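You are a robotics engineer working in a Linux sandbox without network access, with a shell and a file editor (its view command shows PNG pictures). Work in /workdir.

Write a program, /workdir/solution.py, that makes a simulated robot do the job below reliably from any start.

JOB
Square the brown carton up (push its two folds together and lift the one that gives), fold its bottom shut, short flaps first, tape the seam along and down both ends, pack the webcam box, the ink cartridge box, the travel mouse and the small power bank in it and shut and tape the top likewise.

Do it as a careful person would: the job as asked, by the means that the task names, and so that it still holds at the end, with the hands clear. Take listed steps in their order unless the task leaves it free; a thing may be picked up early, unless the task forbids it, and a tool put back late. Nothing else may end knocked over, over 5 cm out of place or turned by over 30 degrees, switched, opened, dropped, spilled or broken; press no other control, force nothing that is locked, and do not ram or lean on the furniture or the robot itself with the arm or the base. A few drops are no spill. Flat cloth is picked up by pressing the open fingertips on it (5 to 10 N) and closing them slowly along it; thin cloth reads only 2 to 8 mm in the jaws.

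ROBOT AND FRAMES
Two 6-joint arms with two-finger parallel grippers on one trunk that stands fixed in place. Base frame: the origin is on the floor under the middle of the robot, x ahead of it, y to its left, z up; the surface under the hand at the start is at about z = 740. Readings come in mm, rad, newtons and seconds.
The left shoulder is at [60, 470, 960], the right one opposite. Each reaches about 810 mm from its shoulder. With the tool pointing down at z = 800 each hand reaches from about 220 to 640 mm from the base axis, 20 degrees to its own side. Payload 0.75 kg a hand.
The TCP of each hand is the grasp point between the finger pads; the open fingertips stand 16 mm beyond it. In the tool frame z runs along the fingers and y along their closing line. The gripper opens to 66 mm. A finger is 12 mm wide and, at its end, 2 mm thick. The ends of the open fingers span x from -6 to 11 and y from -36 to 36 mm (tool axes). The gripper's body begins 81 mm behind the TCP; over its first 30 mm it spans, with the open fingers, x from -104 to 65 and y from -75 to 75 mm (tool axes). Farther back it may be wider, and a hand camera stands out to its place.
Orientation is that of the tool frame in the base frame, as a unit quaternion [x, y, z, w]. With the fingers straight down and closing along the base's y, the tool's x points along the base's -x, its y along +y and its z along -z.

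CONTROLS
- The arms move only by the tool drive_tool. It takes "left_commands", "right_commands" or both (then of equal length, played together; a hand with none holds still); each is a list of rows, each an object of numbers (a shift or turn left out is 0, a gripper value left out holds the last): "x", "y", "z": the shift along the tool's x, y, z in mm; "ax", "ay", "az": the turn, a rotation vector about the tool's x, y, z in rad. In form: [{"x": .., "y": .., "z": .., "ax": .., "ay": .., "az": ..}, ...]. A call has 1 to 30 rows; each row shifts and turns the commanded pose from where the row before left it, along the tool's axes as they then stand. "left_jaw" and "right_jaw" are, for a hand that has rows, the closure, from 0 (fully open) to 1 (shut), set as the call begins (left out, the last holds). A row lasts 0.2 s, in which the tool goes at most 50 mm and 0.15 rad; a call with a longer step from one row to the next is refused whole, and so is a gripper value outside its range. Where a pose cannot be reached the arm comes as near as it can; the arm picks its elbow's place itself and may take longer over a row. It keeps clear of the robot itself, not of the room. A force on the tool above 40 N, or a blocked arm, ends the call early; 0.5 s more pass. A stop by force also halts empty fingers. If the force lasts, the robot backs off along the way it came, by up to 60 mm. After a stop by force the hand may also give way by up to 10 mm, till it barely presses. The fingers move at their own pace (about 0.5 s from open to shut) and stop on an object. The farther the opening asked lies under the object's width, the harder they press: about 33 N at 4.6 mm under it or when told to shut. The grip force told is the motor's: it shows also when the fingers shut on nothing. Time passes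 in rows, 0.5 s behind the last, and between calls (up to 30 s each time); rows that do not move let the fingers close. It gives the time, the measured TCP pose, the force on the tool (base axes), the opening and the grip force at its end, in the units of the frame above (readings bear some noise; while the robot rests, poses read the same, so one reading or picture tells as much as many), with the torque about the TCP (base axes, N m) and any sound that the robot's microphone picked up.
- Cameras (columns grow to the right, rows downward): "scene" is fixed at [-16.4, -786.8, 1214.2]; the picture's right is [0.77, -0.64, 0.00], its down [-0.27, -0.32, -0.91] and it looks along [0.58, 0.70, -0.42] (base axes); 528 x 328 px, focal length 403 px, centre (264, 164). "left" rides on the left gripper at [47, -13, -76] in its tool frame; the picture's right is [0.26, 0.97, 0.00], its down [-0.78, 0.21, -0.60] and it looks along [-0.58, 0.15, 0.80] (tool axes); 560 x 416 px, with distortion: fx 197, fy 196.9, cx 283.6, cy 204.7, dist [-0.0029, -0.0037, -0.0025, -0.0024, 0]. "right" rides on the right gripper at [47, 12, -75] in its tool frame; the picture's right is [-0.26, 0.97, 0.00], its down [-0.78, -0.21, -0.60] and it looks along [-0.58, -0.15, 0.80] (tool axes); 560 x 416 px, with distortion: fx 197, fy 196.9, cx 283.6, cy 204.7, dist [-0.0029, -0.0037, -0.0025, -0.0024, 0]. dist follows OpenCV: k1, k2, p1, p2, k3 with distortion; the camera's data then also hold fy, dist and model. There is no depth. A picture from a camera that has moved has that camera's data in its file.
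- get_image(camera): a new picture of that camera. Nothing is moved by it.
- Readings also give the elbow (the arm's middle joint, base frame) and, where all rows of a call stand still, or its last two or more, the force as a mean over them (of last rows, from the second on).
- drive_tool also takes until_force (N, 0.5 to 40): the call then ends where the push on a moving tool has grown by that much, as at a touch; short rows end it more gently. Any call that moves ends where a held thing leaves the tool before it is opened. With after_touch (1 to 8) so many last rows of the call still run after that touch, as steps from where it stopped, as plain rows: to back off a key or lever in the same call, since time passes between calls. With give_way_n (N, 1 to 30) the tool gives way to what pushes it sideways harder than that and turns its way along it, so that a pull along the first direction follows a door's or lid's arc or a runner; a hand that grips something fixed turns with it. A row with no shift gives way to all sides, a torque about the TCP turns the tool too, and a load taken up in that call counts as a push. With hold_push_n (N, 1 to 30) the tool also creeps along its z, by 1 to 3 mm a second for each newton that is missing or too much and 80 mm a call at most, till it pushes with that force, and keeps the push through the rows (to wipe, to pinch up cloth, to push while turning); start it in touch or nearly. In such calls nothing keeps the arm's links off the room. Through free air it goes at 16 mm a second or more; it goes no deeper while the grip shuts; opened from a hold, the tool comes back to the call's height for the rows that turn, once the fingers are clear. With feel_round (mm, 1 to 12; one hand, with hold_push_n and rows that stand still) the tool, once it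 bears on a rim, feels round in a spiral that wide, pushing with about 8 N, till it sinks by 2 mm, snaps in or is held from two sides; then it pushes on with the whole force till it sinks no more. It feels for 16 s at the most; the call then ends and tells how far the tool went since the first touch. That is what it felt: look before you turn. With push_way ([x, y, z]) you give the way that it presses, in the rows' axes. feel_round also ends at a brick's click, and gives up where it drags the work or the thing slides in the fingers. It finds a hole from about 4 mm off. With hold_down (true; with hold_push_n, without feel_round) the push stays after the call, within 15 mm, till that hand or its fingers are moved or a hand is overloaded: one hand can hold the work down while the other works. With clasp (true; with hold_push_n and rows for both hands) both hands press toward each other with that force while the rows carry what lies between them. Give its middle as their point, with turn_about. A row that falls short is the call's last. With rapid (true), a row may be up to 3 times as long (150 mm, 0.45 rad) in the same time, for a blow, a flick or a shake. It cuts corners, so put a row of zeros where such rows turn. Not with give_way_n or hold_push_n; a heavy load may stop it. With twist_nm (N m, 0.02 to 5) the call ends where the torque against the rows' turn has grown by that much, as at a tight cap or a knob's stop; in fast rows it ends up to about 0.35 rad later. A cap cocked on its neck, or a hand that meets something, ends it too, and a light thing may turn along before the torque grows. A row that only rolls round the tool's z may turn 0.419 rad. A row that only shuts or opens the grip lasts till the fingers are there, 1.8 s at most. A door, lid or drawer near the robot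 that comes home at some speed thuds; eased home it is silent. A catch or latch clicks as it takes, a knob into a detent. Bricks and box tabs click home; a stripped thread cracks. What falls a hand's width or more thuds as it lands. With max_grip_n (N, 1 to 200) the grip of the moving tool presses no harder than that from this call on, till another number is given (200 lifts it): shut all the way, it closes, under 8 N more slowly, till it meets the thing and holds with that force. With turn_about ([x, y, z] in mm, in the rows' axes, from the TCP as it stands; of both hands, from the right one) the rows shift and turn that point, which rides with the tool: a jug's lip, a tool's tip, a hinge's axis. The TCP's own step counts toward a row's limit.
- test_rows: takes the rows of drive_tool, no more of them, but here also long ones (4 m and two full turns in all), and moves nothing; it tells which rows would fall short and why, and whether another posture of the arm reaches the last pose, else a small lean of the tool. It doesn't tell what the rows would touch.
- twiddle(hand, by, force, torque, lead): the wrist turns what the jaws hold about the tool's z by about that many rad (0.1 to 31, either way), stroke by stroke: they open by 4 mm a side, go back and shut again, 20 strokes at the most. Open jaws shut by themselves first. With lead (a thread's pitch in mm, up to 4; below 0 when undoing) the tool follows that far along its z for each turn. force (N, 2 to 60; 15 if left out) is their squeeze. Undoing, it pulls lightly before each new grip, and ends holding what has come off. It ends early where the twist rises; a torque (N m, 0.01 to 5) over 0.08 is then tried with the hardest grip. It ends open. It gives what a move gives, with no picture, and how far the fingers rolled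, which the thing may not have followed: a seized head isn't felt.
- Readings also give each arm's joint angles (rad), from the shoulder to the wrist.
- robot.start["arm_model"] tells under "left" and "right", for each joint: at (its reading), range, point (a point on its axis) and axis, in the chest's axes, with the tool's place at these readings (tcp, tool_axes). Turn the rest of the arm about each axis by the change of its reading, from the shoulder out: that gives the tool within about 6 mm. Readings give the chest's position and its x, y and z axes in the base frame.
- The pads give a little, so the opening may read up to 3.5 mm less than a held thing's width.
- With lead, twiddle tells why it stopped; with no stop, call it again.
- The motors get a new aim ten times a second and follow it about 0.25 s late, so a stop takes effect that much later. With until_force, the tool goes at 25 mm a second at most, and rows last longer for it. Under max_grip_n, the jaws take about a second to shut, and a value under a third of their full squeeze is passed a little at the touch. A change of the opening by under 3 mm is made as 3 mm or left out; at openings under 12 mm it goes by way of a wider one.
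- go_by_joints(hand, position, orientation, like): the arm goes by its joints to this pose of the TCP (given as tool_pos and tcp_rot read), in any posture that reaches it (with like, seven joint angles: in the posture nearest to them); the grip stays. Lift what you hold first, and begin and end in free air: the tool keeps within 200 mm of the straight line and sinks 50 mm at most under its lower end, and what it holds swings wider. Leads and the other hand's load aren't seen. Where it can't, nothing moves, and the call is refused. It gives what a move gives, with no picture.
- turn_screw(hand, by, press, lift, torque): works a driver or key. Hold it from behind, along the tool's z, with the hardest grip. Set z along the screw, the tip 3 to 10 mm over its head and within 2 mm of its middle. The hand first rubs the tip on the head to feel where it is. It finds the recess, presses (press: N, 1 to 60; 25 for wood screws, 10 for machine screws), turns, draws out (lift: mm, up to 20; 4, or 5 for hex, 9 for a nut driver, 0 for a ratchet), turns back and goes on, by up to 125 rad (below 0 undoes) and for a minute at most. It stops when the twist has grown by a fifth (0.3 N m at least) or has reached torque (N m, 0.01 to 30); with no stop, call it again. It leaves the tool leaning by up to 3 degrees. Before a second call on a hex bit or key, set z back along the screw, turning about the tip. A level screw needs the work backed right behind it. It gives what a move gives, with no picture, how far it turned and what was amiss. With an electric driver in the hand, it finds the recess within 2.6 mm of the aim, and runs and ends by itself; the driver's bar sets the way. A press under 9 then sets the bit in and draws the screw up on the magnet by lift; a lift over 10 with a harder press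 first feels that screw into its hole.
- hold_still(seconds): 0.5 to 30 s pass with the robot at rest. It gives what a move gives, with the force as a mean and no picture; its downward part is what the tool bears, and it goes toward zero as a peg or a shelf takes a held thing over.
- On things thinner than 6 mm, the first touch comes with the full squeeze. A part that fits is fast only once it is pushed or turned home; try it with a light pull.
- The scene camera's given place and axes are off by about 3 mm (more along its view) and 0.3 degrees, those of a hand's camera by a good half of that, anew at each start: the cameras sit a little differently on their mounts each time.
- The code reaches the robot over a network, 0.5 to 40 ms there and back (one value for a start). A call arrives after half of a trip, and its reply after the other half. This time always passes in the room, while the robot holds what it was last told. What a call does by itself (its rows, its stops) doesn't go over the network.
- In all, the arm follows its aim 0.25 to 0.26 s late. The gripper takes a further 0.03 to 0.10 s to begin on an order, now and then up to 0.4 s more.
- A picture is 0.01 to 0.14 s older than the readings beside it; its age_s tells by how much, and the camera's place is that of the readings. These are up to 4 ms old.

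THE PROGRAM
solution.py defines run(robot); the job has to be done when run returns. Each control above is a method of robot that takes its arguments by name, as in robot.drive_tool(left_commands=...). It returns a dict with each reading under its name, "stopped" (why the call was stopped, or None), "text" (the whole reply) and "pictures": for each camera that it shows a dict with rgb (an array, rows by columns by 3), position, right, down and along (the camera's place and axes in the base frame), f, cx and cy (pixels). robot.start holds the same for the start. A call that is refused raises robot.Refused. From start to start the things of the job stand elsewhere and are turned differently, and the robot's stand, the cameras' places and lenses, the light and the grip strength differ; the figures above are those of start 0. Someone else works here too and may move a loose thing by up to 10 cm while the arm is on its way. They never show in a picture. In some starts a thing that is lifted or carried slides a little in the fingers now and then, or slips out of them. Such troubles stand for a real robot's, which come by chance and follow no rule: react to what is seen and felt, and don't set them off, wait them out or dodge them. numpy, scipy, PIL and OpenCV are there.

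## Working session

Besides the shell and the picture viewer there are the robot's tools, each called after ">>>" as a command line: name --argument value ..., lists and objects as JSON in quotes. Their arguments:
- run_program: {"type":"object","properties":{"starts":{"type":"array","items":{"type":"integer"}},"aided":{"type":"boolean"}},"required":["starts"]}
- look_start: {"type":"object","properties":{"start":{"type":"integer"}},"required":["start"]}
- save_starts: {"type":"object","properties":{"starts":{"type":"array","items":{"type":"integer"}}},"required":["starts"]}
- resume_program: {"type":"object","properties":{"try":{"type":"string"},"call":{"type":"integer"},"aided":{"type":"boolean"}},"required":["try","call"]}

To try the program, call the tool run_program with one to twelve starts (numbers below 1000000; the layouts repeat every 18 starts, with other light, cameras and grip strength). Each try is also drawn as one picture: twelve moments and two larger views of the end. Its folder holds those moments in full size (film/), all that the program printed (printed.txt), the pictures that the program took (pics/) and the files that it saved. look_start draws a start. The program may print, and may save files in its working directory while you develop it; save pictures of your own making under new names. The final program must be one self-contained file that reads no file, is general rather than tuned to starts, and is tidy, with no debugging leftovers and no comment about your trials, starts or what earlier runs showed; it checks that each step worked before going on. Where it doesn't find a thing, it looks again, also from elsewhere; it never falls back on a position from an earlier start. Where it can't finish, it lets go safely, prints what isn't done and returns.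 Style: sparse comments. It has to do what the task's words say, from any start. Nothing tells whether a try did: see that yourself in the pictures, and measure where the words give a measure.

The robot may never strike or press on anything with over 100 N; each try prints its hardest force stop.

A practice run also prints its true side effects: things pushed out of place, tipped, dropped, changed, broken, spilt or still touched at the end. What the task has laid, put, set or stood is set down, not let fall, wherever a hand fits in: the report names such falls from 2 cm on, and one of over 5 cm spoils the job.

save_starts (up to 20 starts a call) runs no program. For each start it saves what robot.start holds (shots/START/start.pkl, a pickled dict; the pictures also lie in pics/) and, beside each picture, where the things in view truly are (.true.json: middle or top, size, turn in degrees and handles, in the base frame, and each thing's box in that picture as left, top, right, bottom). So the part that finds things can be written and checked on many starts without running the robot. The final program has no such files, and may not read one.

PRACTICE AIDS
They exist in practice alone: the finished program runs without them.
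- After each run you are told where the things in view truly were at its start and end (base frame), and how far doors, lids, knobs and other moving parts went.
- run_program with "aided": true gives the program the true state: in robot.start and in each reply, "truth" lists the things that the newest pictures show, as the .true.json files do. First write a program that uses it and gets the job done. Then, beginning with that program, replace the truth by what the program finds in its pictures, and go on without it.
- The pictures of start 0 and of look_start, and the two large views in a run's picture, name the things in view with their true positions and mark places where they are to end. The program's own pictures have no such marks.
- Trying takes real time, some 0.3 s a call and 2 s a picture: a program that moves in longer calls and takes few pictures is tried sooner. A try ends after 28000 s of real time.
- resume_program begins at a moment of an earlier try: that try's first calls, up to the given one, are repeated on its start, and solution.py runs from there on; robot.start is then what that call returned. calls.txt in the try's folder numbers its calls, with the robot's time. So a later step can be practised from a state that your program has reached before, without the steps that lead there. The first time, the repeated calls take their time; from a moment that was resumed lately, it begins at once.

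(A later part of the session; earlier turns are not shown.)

```bash
cd /workdir; cat dev/pics.py
```

```text
exec(open('/workdir/dev/off.py').read())
"pics.py RUN cols scale n n n..."
N=[]
for a in sys.argv[4:]: N+=list(range(int(a.split('-')[0]),int(a.split('-')[-1])+1))
b,V,T=load(sys.argv[1],min(N),max(N))
tile([label(v.rgb,v.n) for v in V if v.n in N],int(sys.argv[2]),scale=float(sys.argv[3]))
```

```bash
cd /workdir; python dev/pics.py 060_start17 3 1.0 361 379 382 385 388 397 400 403 406 409 412 416 2>&1 | tail -3
```

```text
(no output)
```

```bash
cd /workdir; python dev/pics.py 060_start17 3 1.0 360-361 378-379 387-388 396-397 399-400 402-403 411-412 414-416; grep -n "def tape" -A42 dev/steps.py | cut -c1-220 | head -70
```

```text
157:def tape(b):
158-    C,X,Y,yaw=upright(b)
159-    def go(*W,step=12):
160-        b.path(right=[gunat(C,X,*w) for w in W],step=step,rest=1);b.pic('scene');log('cmd',*W[-1]);roller(b,C,X,Y);return b.last['text']
161-    go((140,70,0),(95,35,5),step=25);b.trim('right');go((95,12,5,0,-14));go((20,12,8,0,-14));go((30,40,5),(100,130,0),step=25)
162-    p,R=b.pose('left');b.move(left=(p+45*EZ,R),step=15)
163-    C,X,Y,yaw=upright(b);RL=tool(yaw-70,38,-90);q=C+0*X+56*Y+50.5*EZ
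164-    b.path(left=[on(q+50*EZ,RL,TIP),on(q+15*EZ,RL,TIP)],rest=1,left_jaw=1);b.trim('left');b.move(left=on(q-16*EZ+8*Y,RL,TIP),step=10,rest=1);b.report(['left'])
165-    C,X,Y,yaw=upright(b);b.angles()
166-    go((150,60,0),(158,-30,0),step=25);b.trim('right');go((125,-45,0,-8,0));go((125,-5,0,-8,0));go((125,22,0,-4,0),(100,12,4,0,-15));box(b)
167-    go((0,12,10,0,-15));go((-104,12,20,0,-15));box(b)
168-    go((-132,10,38),(-135,-14,60));go((-125,-14,64,10,0));go((-125,-32,64,10,0));go((-125,-50,64,10,0));box(b);b.angles()
169-    go((-160,-30,55),(-215,0,40),(-190,70,15),step=25);b.pic('left');box(b)
170-    p,R=b.pose('left');b.move(left=(p+45*EZ,R),step=15)
171-def putgun(b,hp=A(455,-539,769),yaw=-10):
172-    p=hp+52*Rz(yaw)@EX;az=azim(p-SH['right']);d=yaw-az;s=-1 if d>0 else 1
173-    if abs(d)<7: yaw=az-7*s
174-    R=tool(yaw+180*s,0);u=Rz(yaw)@EX
175-    b.path(right=[(A(400,-450,1050),tool(az,0)),(A(400,-450,1050),tool(az+90*s,0)),(A(400,-450,1050),R)],turn=.14)
176-    G=lambda a:(p+190*(1-np.cos(np.radians(a)))*u+(190*np.sin(np.radians(a))-6)*EZ,R)
177-    b.move(right=(G(46)[0]+45*EZ,R),rest=1);b.trim('right');b.path(right=[G(a) for a in(40,30,20,10,0)],step=15,rest=1);b.report(['right'])
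178-    b.jaw('right',0,3);b.move(right=(p+90*EZ,R));b.pic('right');log(b.T.get('blue tape gun'))
179-    b.path(right=[(A(400,-450,950),tool(az+90*s,0)),(A(400,-400,950),tool(az,0))],turn=.14)
180-def hug(C,yaw,phi,gap=0,F=0,d=30):
181-    Y=Rz(yaw)@EY;W=rv(Y*np.radians(phi));t=90-d*np.cos(np.radians(phi));o={}
182-    for h,s in(('left',1),('right',-1)):
183-        T=on(C+s*(76.75+gap)*Y,W@tool(yaw-90*s,t,180),(3,0,16))
184-        o[h]=bear(h,T,-s*F*Y) if F else T
185-    return o
186-def flipway(C,yaw,C1,yaw1,sg,mid=A(400,0,950),ym=-10):
187-    W=[(C+25*EZ,yaw,0)]
188-    for f in np.linspace(0,1,13)[1:]:
189-        k=np.sin(np.pi*f)**.7;c=C+f*(C1-C);y=yaw+f*(yaw1-yaw);a=np.pi*f
190-        c=c+k*(mid-c);c[2]=765+111*np.sin(a)+(125 if f<.5 else 51)*abs(np.cos(a));c[2]=max(c[2],925-110*max(0,2*f-1)**2) if f>.15 else c[2]
191-        W.append((c,y+k*(ym-y),sg*180*f))
192-    return W
193-def flip(b,to=(395,-25),yaw1=-25,F=9):
194-    C,X,Y,yaw=upright(b);H=hug(C+70*EZ,yaw,0,70)
195-    for h in H: b.jaw(h,0,1);b.joints(h,*H[h],like=ik(h,*H[h]))
196-    b.move(**hug(C,yaw,0,15),rest=1);b.trim('left','right');box(b);b.quiet=False
197-    b.move(**hug(C,yaw,0,0,F),step=8,rest=2);box(b)
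198-    C1=A(*to,792);W=flipway(C,yaw,C1,yaw1,-1)
199-    for i,j in((0,1),(1,4),(4,7),(7,10),(10,13)):
```

View /workdir/v/a.png

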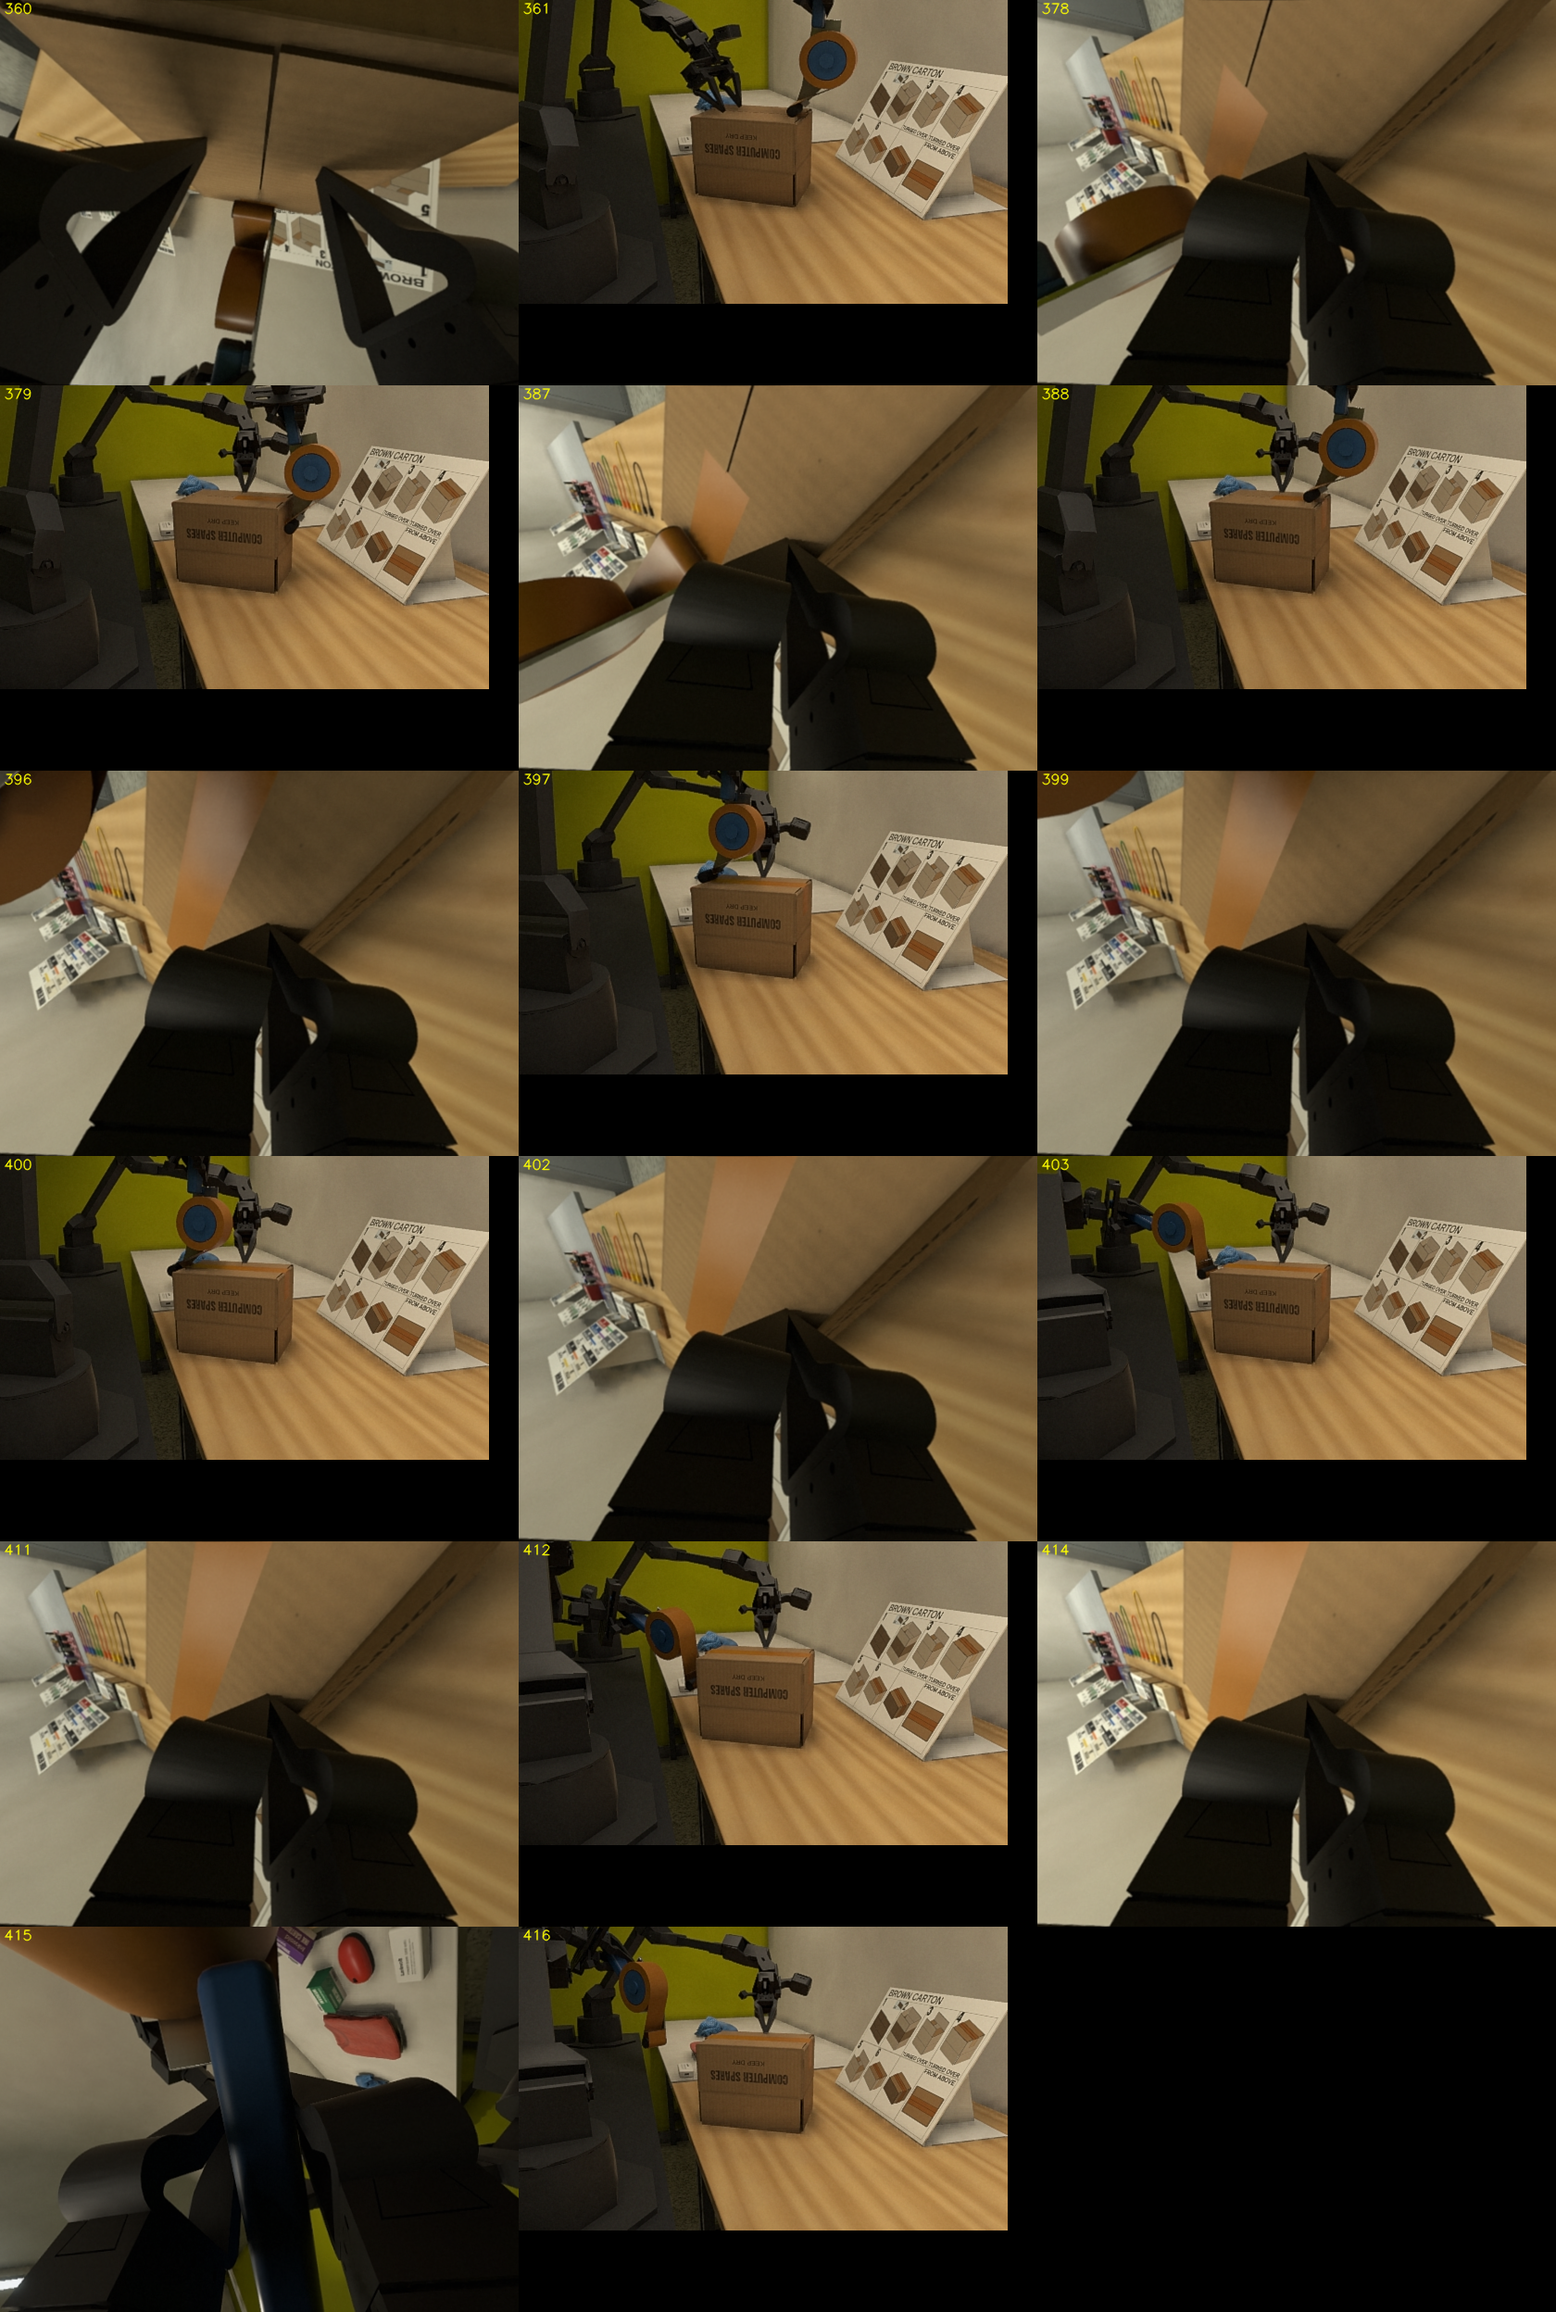

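```bash
cd /workdir; cat src/p4_shapes.py
```

```text
# ---------------------------------------------------------------- shapes and their fitting

class Lump:
    """A convex solid."""

    def __init__(self, points):
        hull = ConvexHull(points)
        face, corner = np.nonzero(hull.neighbors > np.arange(len(hull.neighbors))[:, None])
        self.points, self.planes, self.sides = points, hull.equations, (face, hull.neighbors[face, corner])
        self.ends = points[hull.simplices[face[:, None], (corner[:, None] + [1, 2]) % 3]]
        self.sharp = (self.planes[self.sides[0], :3] * self.planes[self.sides[1], :3]).sum(axis=1) < 0.5

    def lines(self, eye):
        facing = self.planes @ np.r_[eye, 1] > 0
        a, b = facing[self.sides[0]], facing[self.sides[1]]
        return self.ends[(a != b) | (a & self.sharp)]

    def hides(self, points, eye):
        height = points @ self.planes[:, :3].T + self.planes[:, 3] + 0.2
        slope = (eye - points) @ self.planes[:, :3].T
        crossing = -height / np.where(np.abs(slope) < 1e-9, 1e-9, slope)
        return np.where(slope < 0, crossing, 0.008).max(axis=1) < np.where(slope < 0, 1, crossing).min(axis=1)


def sheet(*quad):
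    quad = vec(*quad)
    half = 0.5 * unit(np.cross(quad[1] - quad[0], quad[3] - quad[0]))
    return Lump(np.r_[quad + half, quad - half])


def drum(x, y, radius, heights):
    return Lump(vec(*(vec(x, y, z) + radius * toward(angle) for z in heights for angle in range(0, 360, 12))))


def trace(view, lumps, pose, screens=()):
    """Points on the edges that the view would see, and the vectors that its edge field should have there."""
    eye = (view.position - pose[0]) @ pose[1]
    lines = np.concatenate([lump.lines(eye) for lump in lumps])
    pixels = view.project(placed(lines, pose))
    run = (pixels[:, 1] - pixels[:, 0]) @ [1, 1j]
    length = np.where((np.abs(pixels) < 2000).all(axis=(1, 2)), np.abs(run), 0)
    marks, reach = np.arange(0, length.sum(), 2.5), np.cumsum(length)
    line = np.searchsorted(reach, marks, 'right').clip(0, len(lines) - 1)
    share = ((reach[line] - marks) / length[line])[:, None]
    points = share * lines[line, 0] + (1 - share) * lines[line, 1]
    for lump in list(lumps) + list(screens):
        seen = ~lump.hides(points, eye)
        points, line = points[seen], line[seen]
    points = placed(points, pose)
    pixels = view.project(points).round().astype(int)
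    kept = np.flatnonzero((pixels >= 0).all(axis=1) & (pixels < view.clear.shape[::-1]).all(axis=1))
    kept = kept[view.clear[pixels[kept, 1], pixels[kept, 0]]]
    kept = kept[np.unique(pixels[kept] // 3 @ [1, 1000], return_index=True)[1]]
    normal = -(run[line[kept]] / length[line[kept]]) ** 2
    return points[kept], np.c_[normal.real, normal.imag]


def support(views, lumps, pose, moves=np.zeros((1, 6)), grain=2.0, screens=()):
    """How well the edges show after each move (shift and turn), and how many points tell."""
    turns = Rotation.from_rotvec(moves[:, 3:], degrees=True).as_matrix()
    total, count = np.zeros(len(moves)), 0
    for view in views:
        points, normals = trace(view, lumps, pose, screens)
        if len(points) < 5:
            continue
        every = len(points) * len(moves) // 150000 + 1
        blur = np.clip(grain * view.focal[0] / norm(points.mean(axis=0) - view.position), 1.1, 8)
        tried = (points[::every] - pose[0]) @ turns.transpose(0, 2, 1) + (pose[0] + moves[:, None, :3])
        field = view.read(view.edges(1.1 * 1.5 ** np.round(np.log(blur / 1.1) / np.log(1.5))), tried)
        total += len(points) * (field * normals[::every]).sum(axis=2).clip(-0.3, 0.9).mean(axis=1)
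        count += len(points)
    return total / (count + 10), count


def fit(views, lumps, pose, freedom, screens=()):
    """Moves the shape within its freedom (rows of greatest shift and turn) to where its edges show best."""
    size = np.concatenate([lump.points for lump in lumps]).std(axis=0).max()
    reach = np.linalg.norm(freedom * np.repeat([1, np.radians(1.5 * size)], 3), axis=1)
    dice = np.random.default_rng(0)

    def best(pose, grain, span, number):
        shares = np.minimum(1, span / reach)
        count = int(np.clip(np.prod(np.maximum(1, 2.4 * shares * reach / grain)), 250, 25000))
        moves = np.r_[np.zeros((1, len(reach))), dice.uniform(-1, 1, (count, len(reach)))] * shares
        scores = support(views, lumps, pose, moves @ freedom, grain, screens)[0]
        for _ in range(number):
            move = moves[scores.argmax()]
            scores[(np.abs(moves - move) * reach).max(axis=1) < 2.5 * grain] = -1
            move = move @ freedom
            yield pose[0] + move[:3], rot(move[3:]) @ pose[1]

    coarse, found = np.clip(reach.max() / 5, 2.5, 9), []
    for guess in best(pose, coarse, reach.max(), 1 + int(min(reach.max() / 12, 5))):
        for grain, span in ((0.6 * coarse, 1.5 * coarse), (2, coarse), (1, 2.5)):
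            guess = next(best(guess, grain, span, 1))
        found.append((guess, support(views, lumps, guess, screens=screens)[0][0]))
    return max(found, key=lambda result: result[1])


def sliding(shift, turn):
    return np.diag(vec(shift, shift, 0, 0, 0, turn))[[0, 1, 5]]


@dataclass(frozen=True)
class Carton:
    """The tube's axis is z. Flaps are in the order -x, +x, +y, -y; those at +z are the upper ones."""
    pose: tuple
    shear: float = 90
    upper: tuple = (0, 0, 0, 0)
    lower: tuple = (0, 0, 0, 0)

    @classmethod
    def lying(cls, spot, yaw, shear=90, **flaps):
        """On the table with its +y wall, whose middle is at the spot."""
        along = toward(yaw)
        centre = vec(*spot[:2], TABLE + 3.7 + 75 * sin(shear)) + 75 * cos(shear) * along
        return cls((centre, np.c_[along, -EZ, np.cross(EZ, along)]), shear, **flaps)

    @classmethod
    def standing(cls, spot, yaw, taped):
        return cls((vec(*spot[:2], TABLE + (52.4 if taped else 126.5)), rot(EZ, yaw)), lower=(90 * taped,) * 4)

    @property
    def yaw(self):
        return heading(self.pose[1][:, 0])

    @property
    def spot(self):
        return vec(*(self.pose[0] - 75 * cos(self.shear) * self.pose[1][:, 0])[:2], TABLE)

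    def rim(self, x, y, z=0):
        """A point, measured from the middle of the upper rim."""
        return placed(vec(x, y, 50.5 + z), self.pose)

    def on_flap(self, index, angle, out, along=0, off=0):
        """A point that far out on an upper flap at this angle, and off its outer face."""
        inward = (EX, -EX, -EY, EY)[index]
        hinge = -111 * inward + along * EY + 47 * EZ if index < 2 else -76 * inward + along * EX + 50.5 * EZ
        return placed(hinge + out * (cos(angle) * EZ + sin(angle) * inward)
                      + off * (sin(angle) * EZ - cos(angle) * inward), self.pose)

    def sheared(self, shear):
        if self.pose[1][2, 2] > 0.5:
            return replace(self, shear=shear)
        return self.lying(self.spot, self.yaw, shear, upper=self.upper, lower=self.lower)

    def folded(self, index, angle):
        return replace(self, upper=self.upper[:index] + (angle,) + self.upper[index + 1:])

    def shape(self):
        lean, half = 75 * cos(self.shear), 75 * sin(self.shear) + 2
        posts = vec((-111 + lean, -half, 0), (-111 - lean, half, 0), (111 - lean, half, 0), (111 + lean, -half, 0))
        walls = [(posts[i], posts[(i + 1) % 4], height) for i, height in ((0, 47), (2, 47), (1, 50.5), (3, 50.5))]
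        lumps = [sheet(a - height * EZ, b - height * EZ, b + height * EZ, a + height * EZ) for a, b, height in walls]
        for end, angles in ((EZ, self.upper), (-EZ, self.lower)):
            for (a, b, height), angle in zip(walls, angles):
                along = unit(b - a)
                out = 75.5 * (cos(angle) * end + sin(angle) * np.cross(along, EZ))
                a, b = a + 3 * along + height * end, b - 3 * along + height * end
                lumps.append(sheet(a, b, b + out, a + out))
        return lumps

    def block(self):
        points = np.concatenate([lump.points for lump in self.shape()])
        low, high = points.min(axis=0), points.max(axis=0)
        return (placed((low + high) / 2, self.pose), self.pose[1]), (high - low) / 2

    def evidence(self, views, grain=2.0):
        quality, count = support(views, self.shape(), self.pose, grain=grain)
        return (quality[0] - 0.15) * count

    def fitted(self, views, shift, turn):
        pose, quality = fit(views, self.shape(), self.pose, sliding(shift, turn))
        return replace(self, pose=pose), quality

    def with_flaps_seen(self, views, indices, angles):
        carton = self
        for index in indices:
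            carton = max((carton.folded(index, angle) for angle in angles), key=lambda c: c.evidence(views, 4))
            carton = max((carton.folded(index, carton.upper[index] + change) for change in range(-4, 5, 2)),
                         key=lambda c: c.evidence(views))
        return carton


@dataclass(frozen=True)
class Item:
    """Its pose is that of the middle of its foot; x runs along its length."""
    name: str
    colour: str
    size: tuple
    bite: float
    rounded: bool = False
    pose: tuple = None

    def shape(self):
        length, width, height = self.size
        if not self.rounded:
            return [Lump(corners((-length / 2, length / 2), (-width / 2, width / 2), (0, height)))]
        return [Lump(vec(*(13 * EZ + (cos(rise) * toward(angle) + sin(rise) * EZ)
                           * (length / 2, width / 2, height - 13 if rise > 0 else 13)
                           for rise in (-50, -20, 0, 20, 40, 60, 80) for angle in range(0, 360, 15))))]

    def block(self):
        return moved(self.pose, self.size[2] / 2 * EZ), vec(*self.size) / 2

    def grip(self, pitch, turn):
        """The hand's pose on it, leaning along its length."""
        yaw = heading(self.pose[1][:, 0]) + turn
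        return on(self.pose[0] + 0.6 * pitch * toward(yaw) + (self.size[2] - self.bite) * EZ, tool(yaw, pitch))


ITEMS = (Item('ink cartridge box', 'purple', (90, 36, 48), 19), Item('webcam box', 'green', (85, 52, 50), 21),
         Item('travel mouse', 'red', (94, 55, 33), 26, True), Item('small power bank', 'white', (98, 44, 23), 17))
ROLLER, HUB = vec(236.5, -33, 0), vec(130, 28, 0)
GUN = [Lump(corners((-55, 75), (-9.5, 9.5), (-15, 15))), drum(*HUB[:2], 52, (-24, 24)), drum(*HUB[:2], 36, (-25, 25)),
       drum(*ROLLER[:2], 12, (-26, 26))]


# ---------------------------------------------------------------- finding things

WOOD = vec(165, 128, 83)


def coloured(shades, colour):
    red, green, blue = np.moveaxis(shades, -1, 0)
    return {'green': lambda: (green - red > 0.12) & (green - blue > 0.02),
            'purple': lambda: (blue - green > 0.12) & (red - green > 0.03),
            'red': lambda: (red - green > 0.65) & (green - blue < 0.35),
            'blue': lambda: (blue - red > 0.3) & (green > red),
            'orange': lambda: (red - green > 0.36) & (green - blue > 0.52),
            'white': lambda: (np.abs(red - blue - 0.1) < 0.2) & (np.abs(red - green) < 0.18) & (green > 4.6),
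            'wood': lambda: (np.abs(red - blue - 0.65) < 0.22) & (np.abs(red - green - 0.24) < 0.1) & (green > 4.2)}[colour]()


class Plan:
    """The table from above, as a grid."""

    CELL = 4.0

    def __init__(self, xs=(140, 860), ys=(-900, 640)):
        self.x, self.y = np.arange(*xs, self.CELL), np.arange(*ys, self.CELL)
        self.points = np.stack(np.meshgrid(self.x, self.y, [TABLE], indexing='ij'), axis=-1)[:, :, 0]

    def paint(self, views, image_of, height=0):
        """The mean of what the views show at a height over the table; steep, near views count most."""
        total, weights = 0, 1e-9
        for view in views:
            points = self.points + height * EZ
            rays = view.position - points
            weight = (rays[..., 2] ** 2 * view.focal[0] / (rays ** 2).sum(axis=2) ** 1.5) ** 2
            weight = weight * (view.read(view.clear, points) > 0.99)
            total, weights = total + weight * view.read(image_of(view), points), weights + weight
        return total / (weights + 2e-4)

    def share(self, views, colour, height=0):
        return self.paint(views, lambda view: coloured(view.shades(), colour), height)

    def spots(self, views, colour, height, radius, allowed=True):
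        """Middles of patches of a colour, the plainest first."""
        share = self.share(views, colour, height)
        strength = allowed * (cv2.GaussianBlur(share, None, 0.5 * radius / self.CELL)
                              - cv2.GaussianBlur(share, None, 2.5 * radius / self.CELL))
        for _ in range(3):
            spot, value = self.points.reshape(-1, 3)[strength.argmax()], strength.max()
            if value > 0.06:
                yield spot, value
            strength[np.linalg.norm(self.points - spot, axis=2) < 2.5 * radius] = 0


def balance(body, views):
    """Sets the cameras' gains so that the table has the same colour in all of them."""
    patch = corners(range(330, 560, 10), range(-560, 100, 10), (TABLE,))[None]
    for camera, gain in body.gains.items():
        colours = np.concatenate([view.read(view.rgb, patch)[view.read(view.clear, patch) > 0.99]
                                  for view in views if view.camera == camera] + [WOOD[None]])
        colours = colours[np.abs(np.log((colours[:, 0] + 1) / (colours[:, 2] + 1)) - 0.68) < 0.25]
        gain[:] = WOOD / np.median(colours[colours[:, 0] >= np.median(colours[:, 0])], axis=0)


def sharpest(views, point, number):
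    """The views that have the point and its surroundings largest."""
    ring = point + corners((-60, 0, 60), (-60, 0, 60), (0,))[None]
    return sorted(views, key=lambda view: -view.read(view.clear, ring).mean() * view.focal[0]
                  * (view.position - point)[2] / norm(view.position - point) ** 2)[:number]


def find_item(views, item, plan, allowed, sure=0.25):
    """The item where its colour and its edges are seen, or None."""
    shape, found = item.shape(), [(0, None)]
    for spot, strength in plan.spots(views, item.colour, 0.8 * item.size[2], 24, allowed):
        near = sharpest(views, spot, 5)
        poses = [(spot, rot(EZ, yaw)) for yaw in range(0, 180, 15)]
        shifts = np.c_[corners(range(-16, 17, 4), range(-16, 17, 4), (0,)), np.zeros((81, 3))]
        poses.sort(key=lambda pose: -support(near, shape, pose, shifts, 4)[0].max())
        for pose in poses[:2]:
            pose, quality = fit(near, shape, pose, sliding(18, 14))
            found.append((quality * strength ** 0.5 * (quality > sure), replace(item, pose=pose)))
    return max(found, key=lambda result: result[0])[1]


def find_outline(views, item, plan, allowed):
    """The item by its edges alone, for white on white."""
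    shape, spots, guesses = item.shape(), plan.points[allowed], []
    tiles = np.round(spots[:, :2] / 100)
    for tile in np.unique(tiles, axis=0):
        inside = spots[(tiles == tile).all(axis=1)]
        middle = inside.mean(axis=0)
        for yaw in range(0, 180, 9):
            scores = support(views, shape, (middle, rot(EZ, yaw)), np.c_[inside - middle, 0 * inside], 3)[0]
            guesses.append((scores.max(), (inside[scores.argmax()], rot(EZ, yaw))))
    guesses.sort(key=lambda guess: -guess[0])
    pose, quality = max((fit(views, shape, pose, sliding(8, 7)) for _, pose in guesses[:8]), key=lambda found: found[1])
    return replace(item, pose=pose) if quality > 0.44 else None


def find_flat_carton(views):
    found = []
    for x in (310, 410, 510):
        near = sharpest(views, vec(x, -230, TABLE), 6)
        for yaw in range(-130, -49, 20):
            carton = Carton.lying((x, -170), yaw, 2)
            found.append(Carton(fit(near, carton.shape(), carton.pose, sliding(1, 12) * (60, 230, 0, 0, 0, 1))[0], 2))
    carton = max(found, key=lambda carton: carton.evidence(views, 3))
    carton, quality = carton.fitted(sharpest(views, carton.pose[0], 8), 8, 3)
    return carton if quality > 0.25 else None


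def find_gun(views, plan):
    found = [(None, 0.25)]
    for spot, _ in plan.spots(views, 'blue', 54, 30, plan.points[..., 1] < -200):
        near = sharpest(views, spot, 6)
        poses = [(spot + 29 * EZ - rot(EZ, yaw) @ HUB, rot(EZ, yaw)) for yaw in range(-70, 71, 4)]
        pose = max(poses, key=lambda pose: support(near, GUN, pose, grain=6)[0][0])
        found.append(fit(near, GUN, pose, sliding(15, 6)))
    return max(found, key=lambda result: result[1])[0]


def map_table(views, plan):
    """The wooden top's front edge and left edge, and the cells that show a bare top."""
    wood, white = plan.share(views, 'wood') > 0.5, plan.share(views, 'white') > 0.5
    front = plan.x[np.argmax(wood[:, (plan.y > -700) & (plan.y < 100)].mean(axis=1) > 0.6)]
    deep = (plan.x > front) & (plan.x < front + 450)
    left = plan.y[np.flatnonzero(wood[deep].mean(axis=0) > 0.3)[-1]]
    x, y = plan.points[..., 0], plan.points[..., 1]
    return front, left, (x > front) & ((wood & (y < left)) | (white & (y > left + 15)))
```

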